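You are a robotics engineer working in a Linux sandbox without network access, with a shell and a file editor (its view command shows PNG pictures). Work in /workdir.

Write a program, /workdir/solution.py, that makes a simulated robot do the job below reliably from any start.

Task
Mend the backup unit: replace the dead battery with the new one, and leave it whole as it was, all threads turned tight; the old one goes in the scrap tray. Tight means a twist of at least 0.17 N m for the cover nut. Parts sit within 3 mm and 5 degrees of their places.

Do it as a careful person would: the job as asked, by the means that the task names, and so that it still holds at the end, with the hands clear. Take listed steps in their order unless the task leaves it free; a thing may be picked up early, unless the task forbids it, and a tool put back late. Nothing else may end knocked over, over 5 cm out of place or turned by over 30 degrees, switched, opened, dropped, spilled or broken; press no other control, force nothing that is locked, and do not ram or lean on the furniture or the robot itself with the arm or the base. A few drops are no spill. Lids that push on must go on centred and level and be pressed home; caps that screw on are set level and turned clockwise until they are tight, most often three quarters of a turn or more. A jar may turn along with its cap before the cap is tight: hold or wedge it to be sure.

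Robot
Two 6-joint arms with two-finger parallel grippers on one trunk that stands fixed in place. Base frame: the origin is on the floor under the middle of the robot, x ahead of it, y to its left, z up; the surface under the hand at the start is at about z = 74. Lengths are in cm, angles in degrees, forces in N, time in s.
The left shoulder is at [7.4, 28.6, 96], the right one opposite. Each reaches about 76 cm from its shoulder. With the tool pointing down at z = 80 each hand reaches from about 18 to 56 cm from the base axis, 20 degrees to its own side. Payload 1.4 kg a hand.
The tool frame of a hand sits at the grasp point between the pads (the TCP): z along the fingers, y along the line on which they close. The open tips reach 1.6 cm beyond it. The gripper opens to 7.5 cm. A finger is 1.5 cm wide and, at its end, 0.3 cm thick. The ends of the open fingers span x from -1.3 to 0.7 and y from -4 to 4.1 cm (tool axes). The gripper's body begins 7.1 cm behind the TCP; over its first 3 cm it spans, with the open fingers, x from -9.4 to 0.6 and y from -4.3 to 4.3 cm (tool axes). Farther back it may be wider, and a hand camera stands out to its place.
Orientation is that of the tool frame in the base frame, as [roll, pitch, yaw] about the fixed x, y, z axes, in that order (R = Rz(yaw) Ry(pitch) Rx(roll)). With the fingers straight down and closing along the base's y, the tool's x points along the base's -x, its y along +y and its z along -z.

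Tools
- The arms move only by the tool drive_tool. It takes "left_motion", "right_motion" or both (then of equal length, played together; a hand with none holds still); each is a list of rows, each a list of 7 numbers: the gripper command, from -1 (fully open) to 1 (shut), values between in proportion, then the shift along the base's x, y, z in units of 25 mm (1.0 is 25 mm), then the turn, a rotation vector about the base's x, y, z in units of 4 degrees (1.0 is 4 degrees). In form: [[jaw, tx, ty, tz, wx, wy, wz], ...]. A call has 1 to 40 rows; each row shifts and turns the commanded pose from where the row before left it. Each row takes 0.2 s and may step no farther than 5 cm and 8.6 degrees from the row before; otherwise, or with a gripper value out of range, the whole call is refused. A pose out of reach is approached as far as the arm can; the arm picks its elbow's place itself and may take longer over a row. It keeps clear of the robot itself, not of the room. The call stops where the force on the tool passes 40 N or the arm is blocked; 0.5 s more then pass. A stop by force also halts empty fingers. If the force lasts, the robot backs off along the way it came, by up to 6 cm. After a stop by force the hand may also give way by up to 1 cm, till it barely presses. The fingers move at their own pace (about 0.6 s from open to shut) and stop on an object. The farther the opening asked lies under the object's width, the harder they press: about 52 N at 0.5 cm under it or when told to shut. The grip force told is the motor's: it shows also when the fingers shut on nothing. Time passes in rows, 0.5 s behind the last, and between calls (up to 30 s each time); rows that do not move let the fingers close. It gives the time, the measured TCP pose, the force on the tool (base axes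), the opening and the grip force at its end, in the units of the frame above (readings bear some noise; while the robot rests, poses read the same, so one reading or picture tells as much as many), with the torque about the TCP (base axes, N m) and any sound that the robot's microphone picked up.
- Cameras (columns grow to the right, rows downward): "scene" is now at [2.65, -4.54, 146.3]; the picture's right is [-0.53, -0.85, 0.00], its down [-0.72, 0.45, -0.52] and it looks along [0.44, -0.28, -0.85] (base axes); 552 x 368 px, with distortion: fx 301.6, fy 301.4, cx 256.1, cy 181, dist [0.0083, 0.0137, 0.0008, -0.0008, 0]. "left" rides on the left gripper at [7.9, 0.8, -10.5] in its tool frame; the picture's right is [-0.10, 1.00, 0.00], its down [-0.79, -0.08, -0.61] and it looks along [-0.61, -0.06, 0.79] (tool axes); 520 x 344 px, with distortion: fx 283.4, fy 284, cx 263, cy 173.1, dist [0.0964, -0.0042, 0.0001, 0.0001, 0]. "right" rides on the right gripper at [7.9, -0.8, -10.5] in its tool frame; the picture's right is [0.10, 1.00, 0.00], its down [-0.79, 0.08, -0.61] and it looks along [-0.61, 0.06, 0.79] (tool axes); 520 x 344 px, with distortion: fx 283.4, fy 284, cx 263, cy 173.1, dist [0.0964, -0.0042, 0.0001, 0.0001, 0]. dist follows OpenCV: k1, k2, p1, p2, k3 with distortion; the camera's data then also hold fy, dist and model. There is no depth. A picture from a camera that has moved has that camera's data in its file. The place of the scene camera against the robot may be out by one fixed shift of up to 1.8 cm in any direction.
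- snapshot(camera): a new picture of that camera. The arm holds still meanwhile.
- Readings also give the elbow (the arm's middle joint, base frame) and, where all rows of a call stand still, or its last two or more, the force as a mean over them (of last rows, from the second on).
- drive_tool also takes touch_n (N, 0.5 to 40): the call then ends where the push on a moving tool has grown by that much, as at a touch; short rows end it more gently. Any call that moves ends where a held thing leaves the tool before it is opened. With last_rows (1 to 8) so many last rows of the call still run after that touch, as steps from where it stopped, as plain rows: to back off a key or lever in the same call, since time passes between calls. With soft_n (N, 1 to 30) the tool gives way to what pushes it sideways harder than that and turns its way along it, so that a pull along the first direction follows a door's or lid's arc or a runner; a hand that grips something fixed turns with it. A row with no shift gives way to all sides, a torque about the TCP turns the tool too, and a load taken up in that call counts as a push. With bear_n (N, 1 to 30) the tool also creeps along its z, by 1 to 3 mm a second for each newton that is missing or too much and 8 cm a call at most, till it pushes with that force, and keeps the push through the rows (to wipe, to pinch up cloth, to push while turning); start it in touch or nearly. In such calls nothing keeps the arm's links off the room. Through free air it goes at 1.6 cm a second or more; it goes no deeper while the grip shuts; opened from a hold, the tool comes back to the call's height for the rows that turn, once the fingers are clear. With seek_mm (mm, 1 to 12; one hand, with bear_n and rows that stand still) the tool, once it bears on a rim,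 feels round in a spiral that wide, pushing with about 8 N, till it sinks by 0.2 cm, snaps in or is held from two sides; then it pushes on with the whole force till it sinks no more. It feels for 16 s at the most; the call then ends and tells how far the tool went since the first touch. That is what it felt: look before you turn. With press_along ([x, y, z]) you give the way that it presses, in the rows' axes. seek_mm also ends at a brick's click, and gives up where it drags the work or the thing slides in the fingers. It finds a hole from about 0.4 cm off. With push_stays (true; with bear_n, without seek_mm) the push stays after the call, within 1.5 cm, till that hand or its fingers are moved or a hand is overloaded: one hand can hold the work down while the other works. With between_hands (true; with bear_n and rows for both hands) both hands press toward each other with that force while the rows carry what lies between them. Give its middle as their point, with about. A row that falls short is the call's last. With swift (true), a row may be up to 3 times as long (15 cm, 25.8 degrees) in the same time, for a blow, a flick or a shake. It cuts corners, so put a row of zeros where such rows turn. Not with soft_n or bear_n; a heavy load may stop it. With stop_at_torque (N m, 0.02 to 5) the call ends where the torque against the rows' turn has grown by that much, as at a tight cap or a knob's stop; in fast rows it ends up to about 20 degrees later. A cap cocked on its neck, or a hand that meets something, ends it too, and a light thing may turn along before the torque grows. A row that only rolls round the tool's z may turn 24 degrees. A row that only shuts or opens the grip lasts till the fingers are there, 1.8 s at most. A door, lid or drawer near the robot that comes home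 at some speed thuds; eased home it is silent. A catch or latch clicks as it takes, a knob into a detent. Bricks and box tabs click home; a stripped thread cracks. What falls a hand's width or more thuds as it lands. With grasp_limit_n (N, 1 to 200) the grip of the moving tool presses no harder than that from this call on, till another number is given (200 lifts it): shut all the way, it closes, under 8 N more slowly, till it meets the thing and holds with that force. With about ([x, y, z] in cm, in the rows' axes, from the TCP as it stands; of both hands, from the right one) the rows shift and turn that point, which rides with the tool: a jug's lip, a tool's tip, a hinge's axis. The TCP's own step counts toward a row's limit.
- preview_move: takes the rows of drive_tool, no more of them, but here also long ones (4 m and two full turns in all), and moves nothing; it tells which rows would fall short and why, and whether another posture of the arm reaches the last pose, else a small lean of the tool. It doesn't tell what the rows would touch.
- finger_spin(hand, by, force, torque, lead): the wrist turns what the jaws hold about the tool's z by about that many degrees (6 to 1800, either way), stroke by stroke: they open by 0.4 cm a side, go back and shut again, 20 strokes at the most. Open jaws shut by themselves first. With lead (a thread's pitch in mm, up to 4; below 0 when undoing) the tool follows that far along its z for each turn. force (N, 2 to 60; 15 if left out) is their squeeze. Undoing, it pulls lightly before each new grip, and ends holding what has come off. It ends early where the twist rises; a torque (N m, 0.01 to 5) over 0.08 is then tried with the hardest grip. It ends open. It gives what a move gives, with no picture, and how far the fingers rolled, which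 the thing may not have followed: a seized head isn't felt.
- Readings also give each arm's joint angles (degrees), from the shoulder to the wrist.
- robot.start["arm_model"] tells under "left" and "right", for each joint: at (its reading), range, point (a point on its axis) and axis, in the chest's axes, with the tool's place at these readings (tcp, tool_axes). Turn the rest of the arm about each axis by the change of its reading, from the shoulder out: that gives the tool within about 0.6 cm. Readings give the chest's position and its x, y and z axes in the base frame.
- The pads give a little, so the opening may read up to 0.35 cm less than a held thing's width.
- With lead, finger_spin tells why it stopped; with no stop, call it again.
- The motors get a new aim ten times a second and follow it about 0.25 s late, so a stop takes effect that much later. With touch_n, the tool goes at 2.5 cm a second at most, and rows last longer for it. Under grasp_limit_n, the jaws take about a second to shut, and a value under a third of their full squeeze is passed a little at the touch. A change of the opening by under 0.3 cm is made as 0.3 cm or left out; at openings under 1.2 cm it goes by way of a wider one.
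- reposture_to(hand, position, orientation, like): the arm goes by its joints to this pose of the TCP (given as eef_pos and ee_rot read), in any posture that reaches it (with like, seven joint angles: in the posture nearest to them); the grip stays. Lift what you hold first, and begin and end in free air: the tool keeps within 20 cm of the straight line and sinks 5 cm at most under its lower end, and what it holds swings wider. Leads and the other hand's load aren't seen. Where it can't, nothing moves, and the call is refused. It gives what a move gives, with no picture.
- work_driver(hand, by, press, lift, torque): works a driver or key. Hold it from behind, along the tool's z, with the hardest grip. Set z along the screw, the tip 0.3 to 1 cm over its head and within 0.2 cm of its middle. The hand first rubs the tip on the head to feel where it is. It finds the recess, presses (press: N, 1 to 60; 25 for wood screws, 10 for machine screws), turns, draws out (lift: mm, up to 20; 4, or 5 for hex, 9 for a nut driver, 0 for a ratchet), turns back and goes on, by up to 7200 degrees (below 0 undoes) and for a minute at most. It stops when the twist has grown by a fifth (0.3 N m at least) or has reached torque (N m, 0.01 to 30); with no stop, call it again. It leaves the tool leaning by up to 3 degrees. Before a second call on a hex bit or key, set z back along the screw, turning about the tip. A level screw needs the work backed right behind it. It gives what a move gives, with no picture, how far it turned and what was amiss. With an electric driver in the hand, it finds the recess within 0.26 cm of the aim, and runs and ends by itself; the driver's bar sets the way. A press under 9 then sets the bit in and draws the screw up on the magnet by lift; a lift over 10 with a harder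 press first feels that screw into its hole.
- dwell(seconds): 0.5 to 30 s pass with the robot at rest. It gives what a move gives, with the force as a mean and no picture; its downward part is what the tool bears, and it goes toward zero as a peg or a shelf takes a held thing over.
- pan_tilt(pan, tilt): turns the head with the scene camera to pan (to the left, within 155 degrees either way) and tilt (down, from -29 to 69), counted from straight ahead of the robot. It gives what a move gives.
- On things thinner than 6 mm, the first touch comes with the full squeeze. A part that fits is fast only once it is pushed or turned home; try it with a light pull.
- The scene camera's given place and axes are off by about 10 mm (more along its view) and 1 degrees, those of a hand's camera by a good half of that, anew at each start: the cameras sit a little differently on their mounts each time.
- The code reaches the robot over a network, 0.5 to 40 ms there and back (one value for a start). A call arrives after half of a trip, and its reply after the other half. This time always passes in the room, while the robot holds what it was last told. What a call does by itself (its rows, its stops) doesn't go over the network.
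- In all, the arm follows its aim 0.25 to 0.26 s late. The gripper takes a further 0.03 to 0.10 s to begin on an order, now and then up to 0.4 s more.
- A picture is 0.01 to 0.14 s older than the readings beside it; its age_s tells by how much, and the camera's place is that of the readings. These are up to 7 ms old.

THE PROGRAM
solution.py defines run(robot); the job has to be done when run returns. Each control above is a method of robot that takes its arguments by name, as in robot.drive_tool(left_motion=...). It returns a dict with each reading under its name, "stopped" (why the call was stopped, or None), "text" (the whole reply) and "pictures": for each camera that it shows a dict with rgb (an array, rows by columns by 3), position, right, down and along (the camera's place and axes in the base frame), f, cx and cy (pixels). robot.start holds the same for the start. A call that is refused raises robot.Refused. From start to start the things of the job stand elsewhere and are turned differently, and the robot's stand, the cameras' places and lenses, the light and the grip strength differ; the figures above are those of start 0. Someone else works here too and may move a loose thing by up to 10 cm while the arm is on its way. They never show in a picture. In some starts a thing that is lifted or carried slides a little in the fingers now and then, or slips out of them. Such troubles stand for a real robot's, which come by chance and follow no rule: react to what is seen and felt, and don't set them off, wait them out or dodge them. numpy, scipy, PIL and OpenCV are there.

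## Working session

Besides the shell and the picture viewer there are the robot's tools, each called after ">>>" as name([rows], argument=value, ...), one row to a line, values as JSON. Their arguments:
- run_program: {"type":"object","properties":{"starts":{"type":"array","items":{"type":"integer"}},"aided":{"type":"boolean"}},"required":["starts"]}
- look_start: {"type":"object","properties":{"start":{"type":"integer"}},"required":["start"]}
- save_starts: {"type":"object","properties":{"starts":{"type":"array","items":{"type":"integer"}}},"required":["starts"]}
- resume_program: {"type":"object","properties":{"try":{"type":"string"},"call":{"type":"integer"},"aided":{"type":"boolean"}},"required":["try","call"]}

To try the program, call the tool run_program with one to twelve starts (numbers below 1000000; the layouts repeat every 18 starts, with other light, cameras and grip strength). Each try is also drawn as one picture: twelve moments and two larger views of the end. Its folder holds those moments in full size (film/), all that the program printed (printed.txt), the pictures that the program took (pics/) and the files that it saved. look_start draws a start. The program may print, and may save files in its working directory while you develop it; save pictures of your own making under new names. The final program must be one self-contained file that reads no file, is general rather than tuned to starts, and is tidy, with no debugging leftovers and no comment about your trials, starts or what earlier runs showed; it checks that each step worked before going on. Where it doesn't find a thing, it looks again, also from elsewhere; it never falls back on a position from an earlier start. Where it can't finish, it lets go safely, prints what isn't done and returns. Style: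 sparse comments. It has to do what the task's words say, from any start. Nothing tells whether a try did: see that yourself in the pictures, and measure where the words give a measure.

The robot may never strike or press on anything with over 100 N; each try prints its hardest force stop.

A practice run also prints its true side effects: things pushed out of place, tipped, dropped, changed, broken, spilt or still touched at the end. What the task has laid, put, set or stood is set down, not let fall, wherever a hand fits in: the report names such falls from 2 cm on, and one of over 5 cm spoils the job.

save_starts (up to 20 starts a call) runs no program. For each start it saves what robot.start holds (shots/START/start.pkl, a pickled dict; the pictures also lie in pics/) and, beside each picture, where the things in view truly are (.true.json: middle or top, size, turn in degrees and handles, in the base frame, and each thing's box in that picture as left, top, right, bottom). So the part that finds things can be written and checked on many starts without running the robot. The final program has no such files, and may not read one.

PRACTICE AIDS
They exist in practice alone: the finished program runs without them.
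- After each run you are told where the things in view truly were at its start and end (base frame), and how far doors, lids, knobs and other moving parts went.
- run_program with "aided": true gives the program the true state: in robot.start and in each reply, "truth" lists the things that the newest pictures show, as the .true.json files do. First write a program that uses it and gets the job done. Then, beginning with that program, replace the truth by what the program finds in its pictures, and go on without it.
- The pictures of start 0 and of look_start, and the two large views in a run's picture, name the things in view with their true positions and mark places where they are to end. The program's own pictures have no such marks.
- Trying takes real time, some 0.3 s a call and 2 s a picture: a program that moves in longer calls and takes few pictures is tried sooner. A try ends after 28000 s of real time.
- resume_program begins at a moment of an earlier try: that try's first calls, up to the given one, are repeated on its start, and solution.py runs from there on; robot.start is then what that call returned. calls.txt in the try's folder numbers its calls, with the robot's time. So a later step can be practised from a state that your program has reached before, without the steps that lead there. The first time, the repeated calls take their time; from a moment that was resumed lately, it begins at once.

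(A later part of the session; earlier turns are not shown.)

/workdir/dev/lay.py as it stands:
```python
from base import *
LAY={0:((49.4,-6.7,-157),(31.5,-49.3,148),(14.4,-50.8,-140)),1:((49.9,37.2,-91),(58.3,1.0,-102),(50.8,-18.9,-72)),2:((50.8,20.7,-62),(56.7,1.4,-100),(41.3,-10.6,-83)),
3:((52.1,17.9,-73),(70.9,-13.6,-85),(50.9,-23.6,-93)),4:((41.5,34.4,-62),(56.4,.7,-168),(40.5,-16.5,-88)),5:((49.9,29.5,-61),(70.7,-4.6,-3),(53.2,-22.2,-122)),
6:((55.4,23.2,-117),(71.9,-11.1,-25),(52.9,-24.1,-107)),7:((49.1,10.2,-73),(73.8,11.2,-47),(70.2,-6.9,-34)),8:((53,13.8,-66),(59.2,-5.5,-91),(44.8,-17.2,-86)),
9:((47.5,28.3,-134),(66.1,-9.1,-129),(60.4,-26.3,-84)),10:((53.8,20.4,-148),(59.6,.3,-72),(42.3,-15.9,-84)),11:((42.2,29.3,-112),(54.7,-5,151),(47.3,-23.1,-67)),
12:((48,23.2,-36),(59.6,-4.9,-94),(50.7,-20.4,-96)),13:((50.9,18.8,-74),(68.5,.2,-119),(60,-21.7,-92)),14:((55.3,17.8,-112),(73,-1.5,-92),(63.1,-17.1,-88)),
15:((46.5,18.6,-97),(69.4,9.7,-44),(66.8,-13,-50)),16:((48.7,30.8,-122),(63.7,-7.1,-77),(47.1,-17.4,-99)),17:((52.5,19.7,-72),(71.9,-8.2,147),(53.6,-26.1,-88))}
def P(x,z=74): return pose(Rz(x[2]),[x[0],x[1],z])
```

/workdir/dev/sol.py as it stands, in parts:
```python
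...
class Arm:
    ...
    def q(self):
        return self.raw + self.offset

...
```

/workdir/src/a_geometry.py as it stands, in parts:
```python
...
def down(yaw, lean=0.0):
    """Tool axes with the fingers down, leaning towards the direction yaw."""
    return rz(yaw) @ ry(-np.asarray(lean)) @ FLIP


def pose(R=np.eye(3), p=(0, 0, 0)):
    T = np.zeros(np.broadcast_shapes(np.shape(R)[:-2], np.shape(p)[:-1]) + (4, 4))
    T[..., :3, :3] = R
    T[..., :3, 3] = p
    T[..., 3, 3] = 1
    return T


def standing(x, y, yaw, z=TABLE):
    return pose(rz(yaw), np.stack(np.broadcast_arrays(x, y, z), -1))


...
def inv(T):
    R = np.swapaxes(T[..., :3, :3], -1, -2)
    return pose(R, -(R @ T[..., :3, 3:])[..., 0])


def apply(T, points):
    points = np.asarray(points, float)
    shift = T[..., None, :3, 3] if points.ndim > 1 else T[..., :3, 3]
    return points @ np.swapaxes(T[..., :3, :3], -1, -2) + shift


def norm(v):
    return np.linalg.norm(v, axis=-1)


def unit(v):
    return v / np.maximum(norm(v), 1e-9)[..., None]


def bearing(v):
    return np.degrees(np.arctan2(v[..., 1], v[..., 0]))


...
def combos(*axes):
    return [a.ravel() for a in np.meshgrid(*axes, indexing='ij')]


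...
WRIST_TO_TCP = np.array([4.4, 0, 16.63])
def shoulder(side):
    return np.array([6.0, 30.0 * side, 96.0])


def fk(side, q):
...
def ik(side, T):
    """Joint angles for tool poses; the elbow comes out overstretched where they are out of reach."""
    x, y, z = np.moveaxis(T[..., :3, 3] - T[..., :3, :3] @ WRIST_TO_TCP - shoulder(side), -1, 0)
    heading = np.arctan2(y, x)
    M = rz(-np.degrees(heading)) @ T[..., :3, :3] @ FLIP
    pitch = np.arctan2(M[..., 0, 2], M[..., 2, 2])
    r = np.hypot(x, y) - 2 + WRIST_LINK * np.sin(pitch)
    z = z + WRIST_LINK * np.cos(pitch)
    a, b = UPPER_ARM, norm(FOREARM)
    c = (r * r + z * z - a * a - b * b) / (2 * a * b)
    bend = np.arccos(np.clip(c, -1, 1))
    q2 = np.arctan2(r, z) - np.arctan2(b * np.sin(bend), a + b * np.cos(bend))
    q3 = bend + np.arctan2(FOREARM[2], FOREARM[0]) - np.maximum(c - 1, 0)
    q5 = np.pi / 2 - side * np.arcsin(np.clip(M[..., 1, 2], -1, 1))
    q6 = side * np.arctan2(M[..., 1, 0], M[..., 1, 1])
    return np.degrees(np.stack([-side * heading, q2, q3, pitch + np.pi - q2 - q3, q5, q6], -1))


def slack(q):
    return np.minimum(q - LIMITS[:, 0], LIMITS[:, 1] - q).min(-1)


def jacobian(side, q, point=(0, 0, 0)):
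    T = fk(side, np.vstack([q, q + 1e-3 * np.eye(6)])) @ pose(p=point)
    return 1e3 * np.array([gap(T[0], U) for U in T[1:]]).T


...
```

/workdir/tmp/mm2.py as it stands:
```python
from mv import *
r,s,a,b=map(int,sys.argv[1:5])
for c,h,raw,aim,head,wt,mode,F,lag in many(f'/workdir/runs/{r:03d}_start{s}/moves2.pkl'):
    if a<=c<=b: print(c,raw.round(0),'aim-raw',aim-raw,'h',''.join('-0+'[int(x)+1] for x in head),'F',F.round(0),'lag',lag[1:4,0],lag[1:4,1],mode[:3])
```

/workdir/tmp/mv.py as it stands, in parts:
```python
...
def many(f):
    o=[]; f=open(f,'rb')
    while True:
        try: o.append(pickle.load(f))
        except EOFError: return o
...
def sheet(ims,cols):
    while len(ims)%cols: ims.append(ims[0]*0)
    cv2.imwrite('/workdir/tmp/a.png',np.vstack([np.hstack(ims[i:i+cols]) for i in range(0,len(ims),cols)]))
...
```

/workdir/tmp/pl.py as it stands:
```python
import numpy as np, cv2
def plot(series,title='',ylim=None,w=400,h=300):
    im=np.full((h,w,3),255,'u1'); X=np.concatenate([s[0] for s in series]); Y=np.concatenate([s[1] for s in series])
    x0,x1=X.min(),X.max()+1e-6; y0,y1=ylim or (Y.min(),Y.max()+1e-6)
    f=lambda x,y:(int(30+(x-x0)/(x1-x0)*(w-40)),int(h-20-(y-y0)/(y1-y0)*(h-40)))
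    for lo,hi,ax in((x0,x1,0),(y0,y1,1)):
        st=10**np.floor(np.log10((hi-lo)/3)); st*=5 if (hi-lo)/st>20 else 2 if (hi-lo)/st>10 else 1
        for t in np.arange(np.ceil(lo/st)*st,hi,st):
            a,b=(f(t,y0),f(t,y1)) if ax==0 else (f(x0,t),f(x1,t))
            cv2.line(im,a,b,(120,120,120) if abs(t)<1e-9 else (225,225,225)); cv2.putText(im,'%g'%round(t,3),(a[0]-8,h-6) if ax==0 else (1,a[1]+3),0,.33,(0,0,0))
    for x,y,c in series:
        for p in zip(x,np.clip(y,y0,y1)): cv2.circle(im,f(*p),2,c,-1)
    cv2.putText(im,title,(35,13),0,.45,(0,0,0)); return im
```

View /workdir/tmp/a.png

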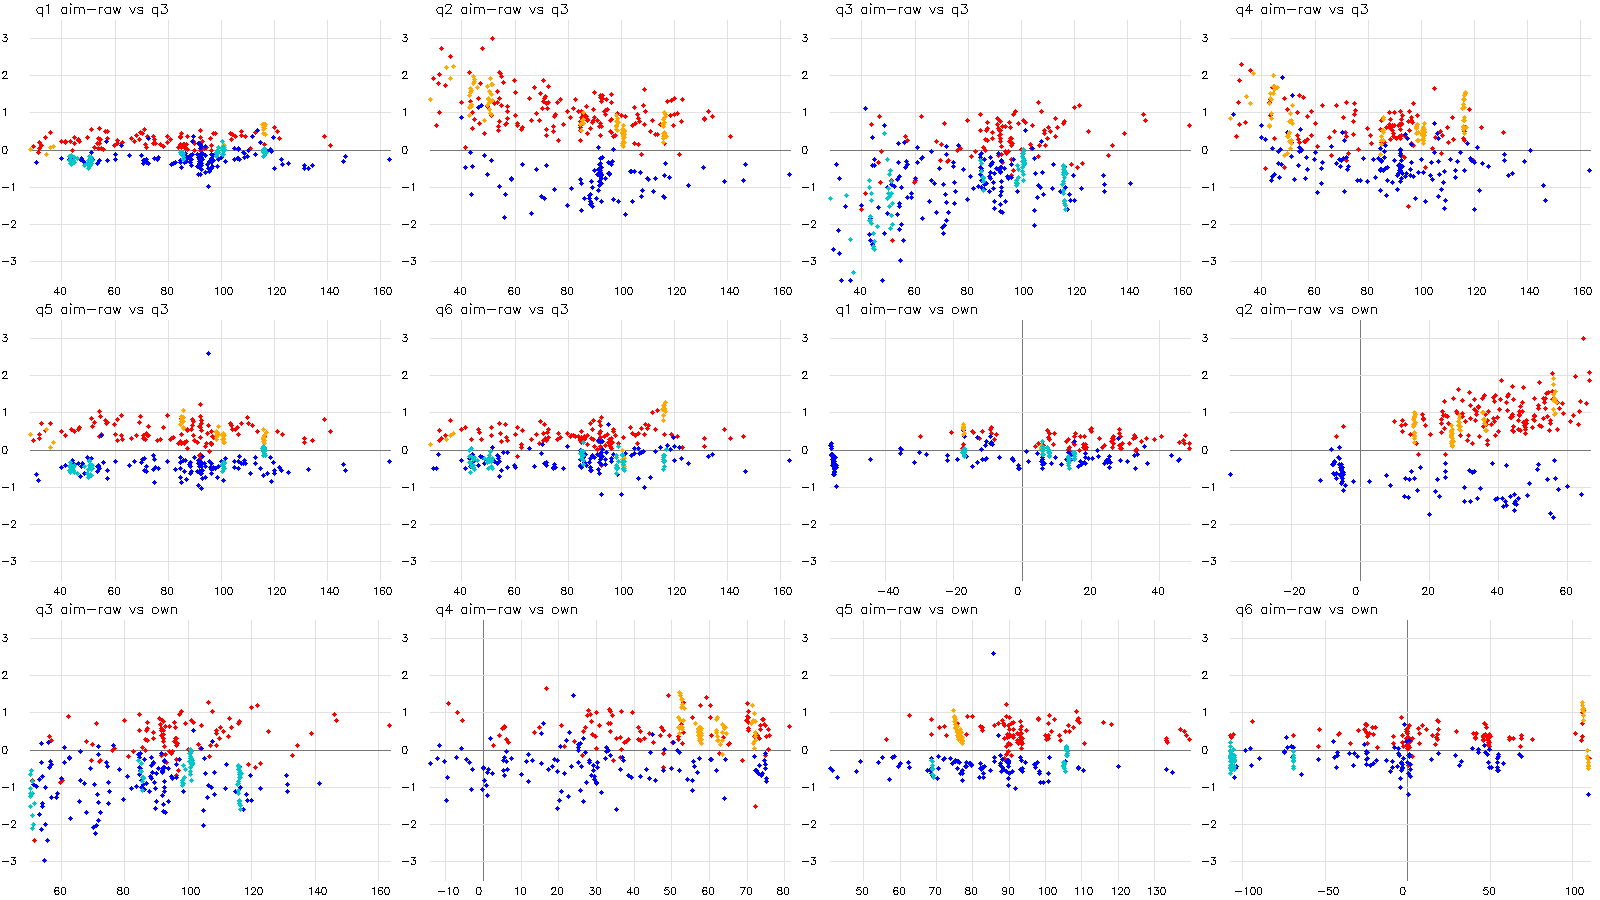

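```bash
cd /workdir/tmp; cat > r2.py <<'E'
from mv import *
for d in sorted(glob.glob('/workdir/runs/026_*')):
  for name,side in(('left',1),('right',-1)):
    R=[]; seg=0
    for (c,h,raw,aim,head,wt,mode,F,lag),m in zip(many(d+'/moves2.pkl'),many(d+'/moves.pkl')):
        if h!=name: continue
        if m[-1]: break
        if mode[0] and not mode[1] and mode[2]>=4 and wt<1 and 'swift' not in mode[3] and raw[2]>30 and np.abs(aim-raw).max()<5: R.append((raw,aim-raw,head))
    if len(R)<14: continue
    out=[]
    for model in('none','base','tool','rad'):
        X=[];Y=[]
        for raw,e,head in R:
            Ji=np.linalg.inv(jacobian(side,raw)); Rt=fk(side,raw)[:3,:3]
            B={'none':np.zeros((6,0)),'base':Ji,'tool':np.c_[Ji[:,:3],Ji[:,3:]@Rt],'rad':(Ji[:,:3]@unit(apply(fk(side,raw),-WRIST_TO_TCP)-shoulder(side)))[:,None]}[model]
            X.append(np.c_[np.diag(head),np.eye(6)*(model in('none','rad')),B]); Y.append(e)
        X=np.vstack(X);Y=np.concatenate(Y); x=np.linalg.lstsq(X,Y,rcond=None)[0]
        print(d[-7:],name,len(R),model,'res',(Y-X@x).reshape(-1,6).std(0),'f',x[:6],'c',x[12:],x[6:12] if model=='rad' else '')
E
python r2.py
```

```text
_start1 left 23 none res [0.15 0.35 0.43 0.4  0.32 0.15] f [0.19 0.87 0.58 0.46 0.4  0.41] c [] 
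_start1 left 23 base res [0.14 0.36 0.33 0.34 0.3  0.16] f [0.26 0.78 0.45 0.45 0.4  0.37] c [ 0.11 -0.08  0.01  0.05 -0.07 -0.12] 
_start1 left 23 tool res [0.14 0.33 0.31 0.32 0.32 0.15] f [0.24 0.81 0.51 0.47 0.43 0.39] c [ 0.05 -0.02 -0.09 -0.06  0.15  0.11] 
_start1 left 23 rad res [0.15 0.33 0.4  0.36 0.32 0.15] f [0.19 0.82 0.45 0.44 0.4  0.41] c [0.23] [-0.02 -0.33  0.63 -0.32 -0.05 -0.05]
_start1 right 32 none res [0.11 0.35 0.36 0.34 0.19 0.13] f [0.21 0.87 0.47 0.56 0.34 0.35] c [] 
_start1 right 32 base res [0.11 0.29 0.37 0.32 0.18 0.14] f [0.21 0.94 0.54 0.52 0.34 0.34] c [ 0.03 -0.02  0.12  0.06 -0.07  0.04] 
_start1 right 32 tool res [0.11 0.29 0.37 0.33 0.18 0.13] f [0.2  0.93 0.53 0.53 0.34 0.35] c [-0.   -0.05  0.07 -0.03  0.05  0.01] 
_start1 right 32 rad res [0.11 0.35 0.36 0.33 0.19 0.13] f [0.21 0.86 0.44 0.57 0.34 0.35] c [0.06] [-0.06 -0.16  0.12 -0.03 -0.05 -0.05]
start10 left 64 none res [0.16 0.47 0.8  0.56 0.22 0.18] f [0.23 0.93 0.72 0.6  0.51 0.28] c [] 
start10 left 64 base res [0.17 0.43 0.71 0.5  0.24 0.19] f [0.28 0.83 0.59 0.47 0.53 0.28] c [ 0.11  0.05 -0.11 -0.02  0.22  0.14] 
start10 left 64 tool res [0.17 0.4  0.68 0.46 0.21 0.2 ] f [0.27 0.87 0.59 0.52 0.6  0.3 ] c [ 0.14  0.07 -0.1  -0.12  0.26 -0.2 ] 
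start10 left 64 rad res [0.16 0.43 0.74 0.52 0.22 0.18] f [0.23 0.89 0.6  0.52 0.51 0.28] c [0.11] [-0.05  0.21 -0.37  0.15 -0.01  0.13]
start12 left 34 none res [0.14 0.53 0.58 0.47 0.14 0.22] f [0.28 0.88 0.68 0.53 0.45 0.29] c [] 
start12 left 34 base res [0.14 0.49 0.54 0.43 0.15 0.22] f [0.31 0.86 0.57 0.5  0.43 0.26] c [ 0.2  -0.04 -0.02  0.01 -0.21  0.01] 
start12 left 34 tool res [0.13 0.48 0.53 0.45 0.14 0.22] f [0.31 0.83 0.57 0.55 0.46 0.28] c [ 0.11 -0.05 -0.1   0.02  0.05  0.01] 
start12 left 34 rad res [0.14 0.49 0.54 0.44 0.14 0.22] f [0.28 0.88 0.56 0.49 0.45 0.29] c [0.16] [ 0.01 -0.11  0.19 -0.44  0.05  0.02]
start12 right 20 none res [0.13 0.34 0.52 0.37 0.21 0.14] f [0.29 0.95 0.45 0.39 0.38 0.27] c [] 
start12 right 20 base res [0.11 0.28 0.48 0.34 0.2  0.14] f [0.28 1.01 0.55 0.37 0.43 0.27] c [-0.01  0.01  0.11  0.04 -0.16  0.03] 
start12 right 20 tool res [0.11 0.29 0.48 0.35 0.2  0.14] f [0.27 1.   0.55 0.38 0.4  0.28] c [-0.07 -0.03  0.03  0.    0.03  0.02] 
start12 right 20 rad res [0.13 0.31 0.45 0.35 0.21 0.14] f [0.29 1.02 0.55 0.4  0.38 0.27] c [-0.13] [-0.05  0.18 -0.56  0.21 -0.03 -0.01]
_start4 left 52 none res [0.21 0.36 0.56 0.47 0.18 0.23] f [0.19 0.88 0.68 0.44 0.57 0.3 ] c [] 
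_start4 left 52 base res [0.22 0.33 0.43 0.4  0.18 0.25] f [0.19 0.87 0.64 0.45 0.54 0.33] c [ 0.05 -0.16  0.17  0.08 -0.25 -0.06] 
_start4 left 52 tool res [0.22 0.35 0.45 0.41 0.17 0.24] f [0.19 0.82 0.65 0.46 0.53 0.31] c [-0.04 -0.18  0.09 -0.02 -0.05  0.07] 
_start4 left 52 rad res [0.21 0.34 0.53 0.44 0.18 0.23] f [0.19 0.9  0.63 0.43 0.57 0.3 ] c [0.18] [ 0.22 -0.65  0.61 -0.28  0.09  0.17]
```

```bash
cd /workdir/tmp; cat > r3.py <<'E'
from mv import *
from lay import LAY
for q3min in (25,35):
 for gx in (0,-3,-4.4):
  o=[]
  for m in range(0,91,10):
    d,lean=combos(np.arange(45,80,.25),np.arange(0,61,2))
    T=standing(6+d,30,m)@pose(down(0,lean),(gx,0,4.4)); q=ik(1,T)
    ok=(slack(q)>3)&(q[:,2]>q3min); k=np.argmax(d*ok); o.append('%.0f(%d)'%(d[k],lean[k]))
  print(q3min,gx,' '.join(o))
for st,(U,N,Tr) in LAY.items():
    o=[]
    for side in(1,-1):
        v=np.array(N[:2])-shoulder(side)[:2]; o.append('d%.1f m%+.0f'%(norm(v),(N[2]-bearing(v)+90)%180-90))
    print(st,N,o)
E
python r3.py
```

```text
25 0 72(60) 72(60) 71(60) 70(60) 68(60) 65(60) 62(60) 58(60) 54(32) 53(0)
25 -3 75(60) 74(60) 74(60) 72(60) 70(60) 66(60) 62(60) 58(54) 54(20) 53(0)
25 -4.4 76(60) 76(60) 75(60) 73(60) 70(60) 67(60) 63(60) 57(50) 54(20) 53(0)
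35 0 71(60) 71(60) 70(60) 69(60) 67(60) 64(60) 61(60) 57(60) 53(28) 52(6)
35 -3 74(60) 74(60) 73(60) 71(60) 69(60) 66(60) 62(60) 57(52) 53(30) 52(0)
35 -4.4 76(60) 75(60) 74(60) 72(60) 70(60) 66(60) 62(60) 56(48) 53(16) 52(0)
0 (31.5, -49.3, 148) ['d83.3 m+40', 'd32.0 m+5']
1 (58.3, 1.0, -102) ['d59.8 m-73', 'd60.8 m+47']
2 (56.7, 1.4, -100) ['d58.2 m-71', 'd59.6 m+48']
3 (70.9, -13.6, -85) ['d78.2 m-51', 'd66.9 m+81']
4 (56.4, 0.7, -168) ['d58.3 m+42', 'd59.0 m-19']
5 (70.7, -4.6, -3) ['d73.4 m+25', 'd69.5 m-24']
6 (71.9, -11.1, -25) ['d77.7 m+7', 'd68.6 m-41']
7 (73.8, 11.2, -47) ['d70.4 m-32', 'd79.3 m-78']
8 (59.2, -5.5, -91) ['d64.0 m-57', 'd58.6 m+64']
9 (66.1, -9.1, -129) ['d71.7 m+84', 'd63.6 m+32']
10 (59.6, 0.3, -72) ['d61.3 m-43', 'd61.6 m+79']
11 (54.7, -5, 151) ['d60.0 m+7', 'd54.7 m-56']
12 (59.6, -4.9, -94) ['d64.0 m-61', 'd59.2 m+61']
13 (68.5, 0.2, -119) ['d69.2 m+86', 'd69.4 m+35']
14 (73, -1.5, -92) ['d74.0 m-67', 'd72.8 m+65']
15 (69.4, 9.7, -44) ['d66.6 m-26', 'd74.8 m-76']
16 (63.7, -7.1, -77) ['d68.6 m-44', 'd62.1 m+81']
17 (71.9, -8.2, 147) ['d76.2 m-3', 'd69.4 m-51']
```

```bash
cd /workdir/runs; sed -n '52,90p' 026_start1/log.txt | cut -c1-190 | grep -v snap; grep -E "see new|drag" 026_start1/log.txt | head -12 | cut -c1-170
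```

```text
38 63 see scrap tray 0.40 fit 0.70 174 like 0.64 [ 0.54 -0.91  0.36 -0.63  0.47  0.86] err [-0.24 -0.26  0.36  0.64]
39 67 travel right 0 0 [-55.  -5.  92.  75.  90.   0.] miss [ 0.16 -0.37 -0.25 -0.06 -0.24  0.25]
40 71 travel left 0 0 [29. 53. 54. 54. 90. -1.] miss [ 0.29 -0.57  0.69 -0.44 -0.59  0.33]
41 71 see new battery 0.40 fit 0.92 389 like 0.78 [ 0.3  -0.83  0.02 -0.35  0.25 -0.38] err [-0.37 -0.45  0.01  0.47]
41 71 === STEP 1 bring the new battery within reach cpu 11
41 71 route new battery r x1.5 yaw180 lean40 ->(42,11,-150) c9.8 ; l x0.0 yaw180 lean10 ->(47,37,-91) c9.8
43 80 travel left 0 0 [-55.  -5.  92.  75.  90.   0.] miss [ 0.03  0.17 -0.66  0.19  1.04  0.63]
44 85 travel right 0 1 [ 24.  67.  40.  47.  58. -47.] miss [ 0.23  0.09 -0.   -0.85 -0.06 -0.01]
45 85 see new battery 0.40 fit 0.06 203 like 0.22 [-0.07  0.53  0.25 -0.06  0.04 -0.54] err [-8.05 -5.34  0.24  2.93]
45 85 see new battery 1.50 fit 0.24 197 like 0.64 [ 5.62  2.88  0.32 -0.17  0.03 -2.56] err [-2.36 -2.98  0.31  0.91]
45 85 TROUBLE the new battery is not where it was
46 91 travel right 1 0 [-55.  -5.  92.  75.  90.   0.] miss [ 0.1  -0.41  0.56 -0.02  0.42  0.36]
48 92 spot new battery 0.75 (array([64.74,  5.9 , 73.79]), np.float64(-104.0)) err [-1.14 -0.48 -0.22  1.39]
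48 92 route new battery NONE
48 92 route new battery NONE
48 92 drag left [64.29 13.22 78.4 ] [61.87  8.03 78.4 ] [ 14.  55.  85. -10.  95.  49.] expect [64.99  3.07] -74.03
50 99 travel left 0 1 [14. 50. 84. -4. 95. 49.] miss [ 0.2   0.51 -0.31 -0.16 -0.02 -0.15]
52 104 dragged [-0.11  0.17 -0.48  0.16  0.55 -0.25]
55 110 travel left 0 0 [23. 54. 57. 40. 87. -6.] miss [-0.29 -0.07 -0.62  0.69  0.17  0.11]
56 110 see new battery 0.40 fit 0.11 413 like 0.17 [-0.06  0.06  0.03  0.09  0.06 -0.62] err [-0.97 -3.28  0.02 30.35]
56 110 see new battery 1.50 fit 0.75 386 like 0.79 [  0.7    2.6   -0.11   0.17   0.41 -29.79] err [-0.2  -0.75 -0.12  1.18]
56 110 route new battery NONE
56 110 route new battery NONE
56 110 drag left [69.42 11.96 78.4 ] [66.29  5.45 78.4 ] [ 14.  64.  70. -10.  96.  49.] expect [62.   1.1] -114.38
58 114 travel left 0 1 [14. 60. 70. -5. 96. 49.] miss [ 0.15 -0.42  0.96 -0.03 -0.33  0.03]
60 120 dragged [ 0.78  0.6   0.77  0.14 -1.86  1.36]
63 125 travel left 1 1 [27. 48. 67. 35. 88. -3.] miss [ 0.   -0.42 -0.43  0.66 -0.53 -0.03]
64 125 see new battery 0.40 fit 0.91 390 like 0.79 [ 1.14  0.01  0.04 -0.72  0.47  3.36] err [-0.33 -0.66  0.03 -0.02]
64 125 route new battery NONE
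64 125 route new battery NONE
64 125 drag left [63.54  8.46 78.4 ] [59.88  2.24 78.4 ] [19. 56. 82. -8. 95. 49.] expect [63.14 -2.61] -71.55
66 130 travel left 0 1 [19. 52. 81. -2. 95. 49.] miss [ 0.12  0.52  0.11 -0.19  0.2  -0.12]
68 135 dragged [ 0.57  0.42  0.34  0.32 -0.91  1.12]
41 71 see new battery 0.40 fit 0.92 389 like 0.78 [ 0.3  -0.83  0.02 -0.35  0.25 -0.38] err [-0.37 -0.45  0.01  0.47]
45 85 see new battery 0.40 fit 0.06 203 like 0.22 [-0.07  0.53  0.25 -0.06  0.04 -0.54] err [-8.05 -5.34  0.24  2.93]
45 85 see new battery 1.50 fit 0.24 197 like 0.64 [ 5.62  2.88  0.32 -0.17  0.03 -2.56] err [-2.36 -2.98  0.31  0.91]
48 92 drag left [64.29 13.22 78.4 ] [61.87  8.03 78.4 ] [ 14.  55.  85. -10.  95.  49.] expect [64.99  3.07] -74.03
52 104 dragged [-0.11  0.17 -0.48  0.16  0.55 -0.25]
56 110 see new battery 0.40 fit 0.11 413 like 0.17 [-0.06  0.06  0.03  0.09  0.06 -0.62] err [-0.97 -3.28  0.02 30.35]
56 110 see new battery 1.50 fit 0.75 386 like 0.79 [  0.7    2.6   -0.11   0.17   0.41 -29.79] err [-0.2  -0.75 -0.12  1.18]
56 110 drag left [69.42 11.96 78.4 ] [66.29  5.45 78.4 ] [ 14.  64.  70. -10.  96.  49.] expect [62.   1.1] -114.38
60 120 dragged [ 0.78  0.6   0.77  0.14 -1.86  1.36]
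64 125 see new battery 0.40 fit 0.91 390 like 0.79 [ 1.14  0.01  0.04 -0.72  0.47  3.36] err [-0.33 -0.66  0.03 -0.02]
64 125 drag left [63.54  8.46 78.4 ] [59.88  2.24 78.4 ] [19. 56. 82. -8. 95. 49.] expect [63.14 -2.61] -71.55
68 135 dragged [ 0.57  0.42  0.34  0.32 -0.91  1.12]
```

```bash
cd /workdir/tmp; cat > r3.py <<'E'
from mv import *
from pl import plot
R=[]
for d in sorted(glob.glob('/workdir/runs/026_*')):
  for name,side in(('left',1),('right',-1)):
    prev=None
    for (c,h,raw,aim,head,wt,mode,F,lag),m in zip(many(d+'/moves2.pkl'),many(d+'/moves.pkl')):
        if h!=name: continue
        if m[-1]: break
        if mode[0] and not mode[1] and mode[2]>=1 and wt<1 and np.abs(aim-raw).max()<7 and prev is not None and not(d[-2:]=='10' and c>411):
            e=aim-raw-head*[.23,.88,.58,.5,.45,.32]; J=jacobian(side,raw); ce=J@e
            u=unit(apply(fk(side,raw),-WRIST_TO_TCP)-shoulder(side)); w=J[:3,1:3]@e[1:3]
            R.append([raw[2],ce[:3]@u,ce[2],mode[2],'swift' in mode[3],np.abs(raw-prev)[1:4].min(),*e,raw[1]])
        prev=raw
R=np.array(R)
for sel,nm in((R[:,5]>.5,'big'),(R[:,5]<=.5,'small')):
  for lo,hi in((25,35),(35,45),(45,55),(55,70),(70,90),(90,140)):
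    m=(R[:,0]>lo)&(R[:,0]<=hi)&sel
    if m.sum()>2: print(nm,lo,m.sum(),'radial',R[m,1].mean().round(2),R[m,1].std().round(2),'z',R[m,2].mean().round(2),R[m,2].std().round(2),'joint mean',R[m,6:12].mean(0),'sd',R[m,6:12].std(0))
m=(R[:,5]>.5)&(R[:,0]>60); print(np.corrcoef(R[m,6:12].T))
E
python r3.py
```

```text
big 25 5 radial 0.13 0.17 z 0.14 0.23 joint mean [-0.14  0.71 -1.7   0.9  -0.07 -0.08] sd [0.03 0.83 1.3  0.8  0.17 0.1 ]
big 35 18 radial 0.12 0.21 z 0.11 0.29 joint mean [-0.01  0.21 -0.69  0.34  0.03  0.06] sd [0.09 0.52 1.08 0.56 0.13 0.14]
big 45 32 radial 0.09 0.19 z -0.16 0.38 joint mean [-0.02  0.62 -0.83  0.36  0.05  0.06] sd [0.15 0.68 1.03 0.71 0.2  0.18]
big 55 30 radial 0.14 0.18 z 0.09 0.23 joint mean [ 0.08  0.13 -0.41  0.09  0.14  0.07] sd [0.18 0.49 0.68 0.41 0.25 0.23]
big 70 66 radial 0.16 0.18 z 0.16 0.18 joint mean [ 0.   -0.01 -0.32  0.05 -0.01  0.05] sd [0.18 0.39 0.53 0.36 0.22 0.17]
big 90 118 radial 0.15 0.19 z 0.09 0.17 joint mean [ 0.05  0.04 -0.26  0.02  0.02  0.13] sd [0.25 0.39 0.46 0.47 0.36 0.27]
small 35 12 radial 0.07 0.08 z -0.01 0.17 joint mean [-0.05  0.72 -1.34  0.85 -0.06  0.03] sd [0.07 0.48 0.63 0.43 0.08 0.17]
small 45 19 radial 0.16 0.1 z -0.1 0.25 joint mean [-0.03  0.75 -1.24  0.57  0.01  0.11] sd [0.07 0.65 0.92 0.66 0.13 0.14]
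small 55 9 radial 0.18 0.21 z 0.21 0.12 joint mean [ 0.12  0.02 -0.49  0.2   0.15  0.24] sd [0.15 0.27 0.53 0.16 0.28 0.16]
small 70 24 radial 0.18 0.15 z 0.11 0.13 joint mean [ 0.04  0.12 -0.45  0.11  0.07  0.11] sd [0.14 0.35 0.51 0.32 0.32 0.18]
small 90 78 radial 0.19 0.18 z 0.22 0.18 joint mean [ 0.26 -0.26 -0.2   0.05  0.04  0.26] sd [0.22 0.37 0.44 0.55 0.22 0.33]
[[ 1.   -0.27  0.12  0.01  0.08  0.46]
 [-0.27  1.   -0.71  0.28 -0.06  0.  ]
 [ 0.12 -0.71  1.   -0.59  0.07 -0.11]
 [ 0.01  0.28 -0.59  1.   -0.3  -0.07]
 [ 0.08 -0.06  0.07 -0.3   1.    0.49]
 [ 0.46  0.   -0.11 -0.07  0.49  1.  ]]
```

```bash
cd /workdir/tmp; cat > r4.py <<'E'
from mv import *
from pl import plot
ims=[]
for d,name,side in (('026_start4','left',1),('026_start10','left',1),('026_start12','left',1),('026_start1','right',-1)):
    R=[]; d='/workdir/runs/'+d
    for (c,h,raw,aim,head,wt,mode,F,lag),m in zip(many(d+'/moves2.pkl'),many(d+'/moves.pkl')):
        if h!=name: continue
        if m[-1]: break
        if mode[0] and not mode[1] and mode[2]>=3 and wt<1 and np.abs(aim-raw).max()<7:
            e=aim-raw-head*[.23,.88,.58,.5,.45,.32]; R.append([c,*(jacobian(side,raw)@e),'swift' in mode[3]])
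    R=np.array(R); s=R[:,-1]>0
    for k in range(3): ims.append(plot([(R[s,0],R[s,1+k],(0,160,255)),(R[~s,0],R[~s,1+k],(255,0,0))],d[-7:]+' '+'xyz'[k],(-1,1),w=520,h=250))
sheet(ims,3)
E
python r4.py
```

```text
(no output)
```

View /workdir/tmp/a.png

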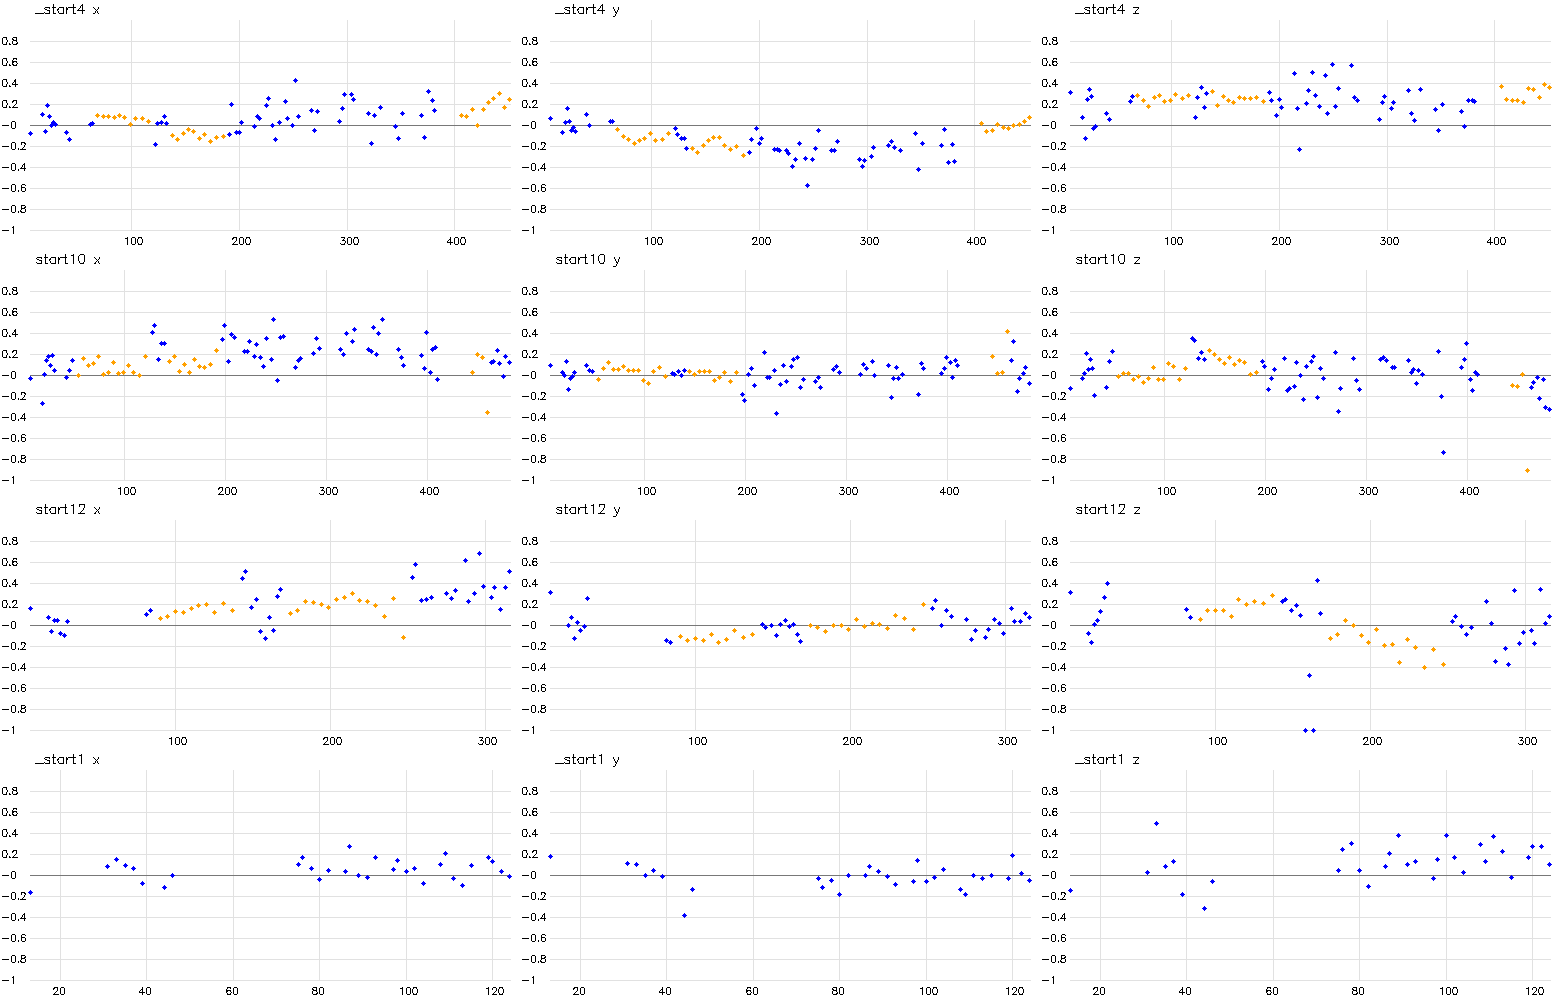

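```bash
cd /workdir/runs/026_start4; ls | head -20 | tr '\n' ' '; sed -n '60,66p' calls.txt | cut -c1-600
```

```text
calls.txt ck_00.pkl ck_01.pkl ck_02.pkl ck_03.pkl ck_04.pkl ck_05.pkl ck_06.pkl ck_07.pkl ck_08.pkl ck_09.pkl ck_10.pkl ck_11.pkl ck_12.pkl ck_13.pkl ck_14.pkl film film.png log.txt marks002.pkl 60 108.3 s drive_tool
61 113.2 s drive_tool
62 120.2 s drive_tool
63 120.2 s snapshot
64 121.9 s drive_tool
65 123.5 s drive_tool
66 128.0 s drive_tool
```

```bash
cd /workdir/tmp; cat > r5.py <<'E'
from mv import *
from scipy.optimize import minimize
D=[]
for d in sorted(glob.glob('/workdir/runs/026_*')):
  for name,side in(('left',1),('right',-1)):
    S=[];prev=None
    for (c,h,raw,aim,head,wt,mode,F,lag),m in zip(many(d+'/moves2.pkl'),many(d+'/moves.pkl')):
        if h!=name: continue
        if m[-1] or (d[-2:]=='10' and c>411): break
        if prev is not None:
            J=jacobian(side,raw); moved=(raw-prev[0])*head>0.06
            moved|=(np.abs(raw-prev[0])>.3)|(mode[2]>8)
            old=(m[3]+lag[:,0]-head*lag[:,1])-raw   # what the old filter missed
            S.append(dict(raw=raw,e=aim-raw,head=head,wt=wt,J=J,Ji=np.linalg.inv(J),use=mode[0] and not mode[1] and mode[2]>0 and not(d[-2:]=='12' and 153<=c<=164),moved=moved,far=np.abs(raw-prev[0]).max(),old=old,n=mode[2],reach=norm(apply(fk(side,raw),-WRIST_TO_TCP)[:2]-shoulder(side)[:2])))
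        prev=(raw,)
    D.append(S)
F0=np.array([.23,.88,.58,.5,.45,.32])
def run(p,show=False):
    qc,qr,qs,qf,r,rc,s0,f0,b2,k1,k2,qs0=np.exp(p[:8]).tolist()+list(p[8:11])+[np.exp(p[11])]
    nll=0;out=[]
    for S in D:
        x=np.r_[np.zeros(6),F0,np.zeros(6)]; P=np.diag(np.r_[[.15]*3,[.2]*3,f0*F0,[s0]*6]**2)
        for s in S:
            u=min(s['far']/25,1); P=P+np.diag(np.r_[[qc**2]*3,[qr**2]*3,(qf*F0)**2*u,[qs**2*u+qs0**2]*6])
            k=s['moved']
            if not s['use'] or not k.any(): continue
            g=np.ones(6); g[1]+=b2*(s['reach']-40)/40
            H=np.c_[s['Ji'],np.diag(s['head']*g),np.eye(6)]; 
            sag=s['wt']*np.degrees(s['J'][2])/np.repeat([k1,k2],3)
            y=(s['e']-sag-H@x); R=np.diag((r*(.3+F0))**2)+s['Ji'][:,:3]@s['Ji'][:,:3].T*rc**2
            Sg=(H@P@H.T+R)[np.ix_(k,k)]; z=np.linalg.solve(Sg,y[k]); m2=y[k]@z
            nll+=.5*np.linalg.slogdet(Sg)[1]+(4+k.sum())/2*np.log(1+m2/4)
            out.append([*(s['J']@(y*k))[:3],*(s['J']@(s['old']*k))[:3],s['far'],s['raw'][2],s['wt']])
            K=P@H[k].T@np.linalg.inv(Sg*max(1,m2/12)); x=x+K@y[k]; P=P-K@H[k]@P
    if show:
        o=np.array(out)
        for nm,m in(('far',o[:,6]>12),('mid',(o[:,6]<=12)&(o[:,6]>2)),('near',o[:,6]<=2),('stretched',o[:,7]<50),('load',o[:,8]>1)): print(nm,m.sum(),'new',np.sqrt((o[m,:3]**2).mean(0)),'old',np.sqrt((o[m,3:6]**2).mean(0)))
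    return nll
p=np.r_[np.log([.015,.02,.1,.1,.12,.02,.1,.2]),.5,140,17,np.log(.02)]
print(run(p,True))
sc=np.r_[np.ones(9),100,10,1]
r=minimize(lambda v:run(v*sc),p/sc,method='L-BFGS-B',options=dict(maxiter=25)); p=r.x*sc; print(r.fun,np.exp(p[:8]).round(3).tolist(),p[8:11],np.exp(p[11])); run(p,True)
E
time python r5.py
```

```text
far 245 new [0.23 0.15 1.12] old [0.31 0.18 1.1 ]
mid 121 new [0.15 0.09 0.21] old [0.22 0.11 0.28]
near 84 new [0.15 0.07 0.15] old [0.14 0.08 0.17]
stretched 53 new [0.15 0.11 0.19] old [0.2  0.14 0.3 ]
load 48 new [0.39 0.14 2.51] old [0.56 0.19 2.43]
-1463.0852379220282
-1916.6769493035295 [0.011, 0.054, 0.005, 0.014, 0.123, 0.057, 0.082, 0.069] [  0.9  146.28  18.16] 0.0037995839313263204
far 245 new [0.22 0.14 1.1 ] old [0.31 0.18 1.1 ]
mid 121 new [0.11 0.08 0.17] old [0.22 0.11 0.28]
near 84 new [0.14 0.06 0.16] old [0.14 0.08 0.17]
stretched 53 new [0.15 0.09 0.16] old [0.2  0.14 0.3 ]
load 48 new [0.42 0.13 2.48] old [0.56 0.19 2.43]
real	0m18.625s
user	0m20.995s
sys	0m0.075s
```

```bash
cd /workdir/tmp; python mm2.py 26 12 318 348 | cut -c1-130; python mm2.py 26 12 150 170 | cut -c1-170
```

```text
318 [  6.  33. 123. -15.  68. -19.] aim-raw [-0.33  1.09 -0.34 -0.87 -0.27 -0.37] h -++--- F [-1. -0.  2.] lag [-0.3   0.84  0.24]
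319 [  6.  33. 123. -15.  68. -19.] aim-raw [-0.34  1.11 -0.38 -0.59 -0.21 -0.07] h -++--- F [0. 1. 2.] lag [-0.3   0.84  0.33] [1
320 [  6.  23. 119.  -2.  68. -19.] aim-raw [ 0.12 -2.36 -2.16 -3.24 -0.21  0.26] h +--+++ F [-2. -0. -8.] lag [-0.3   0.84  0.33]
322 [50. 70. 42. 23. 92.  5.] aim-raw [ 0.02 -0.57 -2.82 -4.34  1.03  0.44] h ++-+++ F [-6.  7. -4.] lag [-0.3   0.84  0.33] [1.08
324 [-56.  -1.  86.  82.  90.   2.] aim-raw [-0.02 -1.68  0.3  -0.53 -0.34  0.06] h --++-- F [ 3.  3. -1.] lag [-0.71  0.74 -0.02]
327 [ 52.  75.  32.  36. 116.  28.] aim-raw [-0.02 -0.44 -2.88 -3.99  1.57  0.3 ] h ++--++ F [-8. 10. -4.] lag [-0.57 -0.27  0.01]
329 [-55.  -2.  88.  81.  90.   3.] aim-raw [ 0.09 -1.49 -0.43  0.17 -0.38  0.09] h --++-- F [ 2. -2. -6.] lag [-0.7   0.14 -0.4 ]
332 [ 49.  72.  39.  28. 104.  16.] aim-raw [ 0.01 -0.09 -4.02 -3.78  1.22  0.34] h ++--++ F [-6.  8. -3.] lag [-0.77  0.4  -0.72]
334 [-55.  -1.  87.  82.  90.   3.] aim-raw [-0.12 -1.77 -0.18 -0.2  -0.49 -0.19] h --++-- F [ 3.  2. -3.] lag [-1.    1.03 -1.1 ]
337 [ 49.  74.  36.  30. 104.  15.] aim-raw [ 0.14 -0.84 -2.42 -4.57  1.21  0.53] h ++--++ F [-4.  4. -4.] lag [-0.76  0.57 -0.77]
339 [-56.  -2.  87.  82.  90.   2.] aim-raw [ 0.31 -1.51  0.17 -0.38 -0.27  0.31] h --++-- F [ 2.  1. -4.] lag [-0.38  0.01 -0.45]
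342 [ 49.  73.  37.  30. 104.  15.] aim-raw [ 0.02 -0.46 -2.82 -4.25  1.17  0.38] h ++--++ F [ 0.  1. -5.] lag [-0.64 -0.2  -0.34]
344 [-55.  -1.  88.  82.  90.   3.] aim-raw [ 0.28 -1.61  0.01 -0.23 -0.27  0.24] h --++-- F [ 3.  4. -2.] lag [-0.78  0.09 -0.56]
347 [ 49.  72.  38.  29. 103.  15.] aim-raw [ 0.19 -0.48 -2.97 -4.12  1.41  0.42] h ++--++ F [-3.  3. -3.] lag [-0.69  0.08 -0.57]
151 [-12.  25. 118.  33. 102.  50.] aim-raw [ 0.13 -0.76 -1.2   1.1   0.14  0.13] h 0--+00 F [-1. -0. -4.] lag [-0.12  0.82 -0.56] [0.86 0.41 0.5 ] (False, 0.0, 0)
152 [ 17.  56.  43.  83.  76. -72.] aim-raw [ 0.23  1.3  -1.85  0.94 -0.54 -0.43] h ++-+-- F [-13.   4.  -3.] lag [-0.12  0.82 -0.56] [0.86 0.41 0.5 ] (True, 0.0, 23)
154 [ 17.  56.  43.  83.  76. -72.] aim-raw [ 0.2   1.3  -1.79  0.98 -0.56 -0.42] h ++-+-- F [-6.  2. -2.] lag [-0.33  1.26 -0.47] [0.94 0.53 0.48] (False, 0.0, 0)
155 [ 14.  58.  40.  83.  69. -75.] aim-raw [-0.22  1.27 -1.51  0.35 -0.46 -0.29] h -+---- F [ 1. -1.  1.] lag [-0.33  1.26 -0.47] [0.94 0.53 0.48] (True, 0.0, 4)
157 [ 13.  59.  39.  84.  68. -75.] aim-raw [-0.29  0.96 -0.89  0.4  -0.7   0.25] h -+-+-+ F [-9.  1. -1.] lag [-0.33  1.09 -0.66] [0.94 0.48 0.35] (True, 0.0, 1)
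158 [ 13.  56.  47.  76.  68. -75.] aim-raw [-0.24  1.2  -0.04 -0.38 -0.45  0.29] h --+--+ F [ 6. -2.  3.] lag [-0.2  0.8 -0.4] [0.91 0.41 0.24] (True, 0.0, 4)
159 [ 13.  59.  39.  84.  68. -75.] aim-raw [-0.16  1.06 -2.44  1.08  0.29  0.33] h -+-+++ F [-12.   1.  -3.] lag [-1.23  0.61 -0.09] [0.34 0.54 0.36] (True, 0.0, 1)
160 [ 13.  59.  38.  84.  68. -75.] aim-raw [-0.16  1.12 -1.35  1.14  0.26  0.31] h -+-+++ F [ 7. -1.  3.] lag [-0.95  1.32 -0.45] [0.34 0.92 0.54] (False, 0.0, 0)
161 [ 13.  59.  40.  83.  68. -75.] aim-raw [ 0.24  0.87 -1.6   0.65  0.51  0.56] h +-+-++ F [11. -2.  2.] lag [-0.95  1.32 -0.45] [0.34 0.92 0.54] (True, 0.0, 3)
163 [ 13.  58.  46.  76.  68. -75.] aim-raw [ 0.27  1.13 -0.34 -0.37  0.55  0.55] h +-+-++ F [-3.  0.  1.] lag [-1.06  1.86 -0.78] [0.34 0.53 0.3 ] (True, 0.0, 3)
164 [ 13.  60.  36.  85.  69. -75.] aim-raw [ 0.29  0.21 -0.8   0.59  0.49  0.55] h ++-+++ F [16. -2.  2.] lag [-1.29  1.31 -0.31] [0.34 0.72 0.46] (True, 0.0, 2)
165 [ 13.  60.  37.  85.  69. -75.] aim-raw [ 0.32  0.22 -1.41  0.58  0.57  0.57] h ++-+++ F [ 6. -1.  1.] lag [-0.45  0.58 -0.2 ] [0.34 0.39 0.42] (False, 0.0, 0)
166 [ 14.  58.  41.  80.  69. -69.] aim-raw [ 0.23 -0.48 -1.18  0.28  0.39  0.61] h +-+-++ F [-3.  1. -1.] lag [-0.45  0.58 -0.2 ] [0.34 0.39 0.42] (True, 0.0, 3)
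168 [ 13.  56.  51.  72.  69. -69.] aim-raw [-0.06 -0.29 -0.81 -0.18 -0.23  0.4 ] h --+--+ F [ 6. -2.  0.] lag [-0.14  1.1  -0.46] [0.52 0.24 0.27] (True, 0.0, 3)
169 [ 13.  56.  51.  71.  69. -69.] aim-raw [-0.09 -0.17 -0.99  0.05 -0.47 -0.16] h --+--- F [ 7. -1.  0.] lag [-0.19  1.07 -0.23] [0.5  0.25 0.34] (True, 0.0, 1)
170 [ 13.  56.  52.  71.  69. -69.] aim-raw [-0.08  0.11 -1.86  0.38 -0.31 -0.24] h --+--- F [ 8. -2. -1.] lag [-0.19  1.13 -0.29] [0.5  0.24 0.32] (False, 0.0, 0)
```

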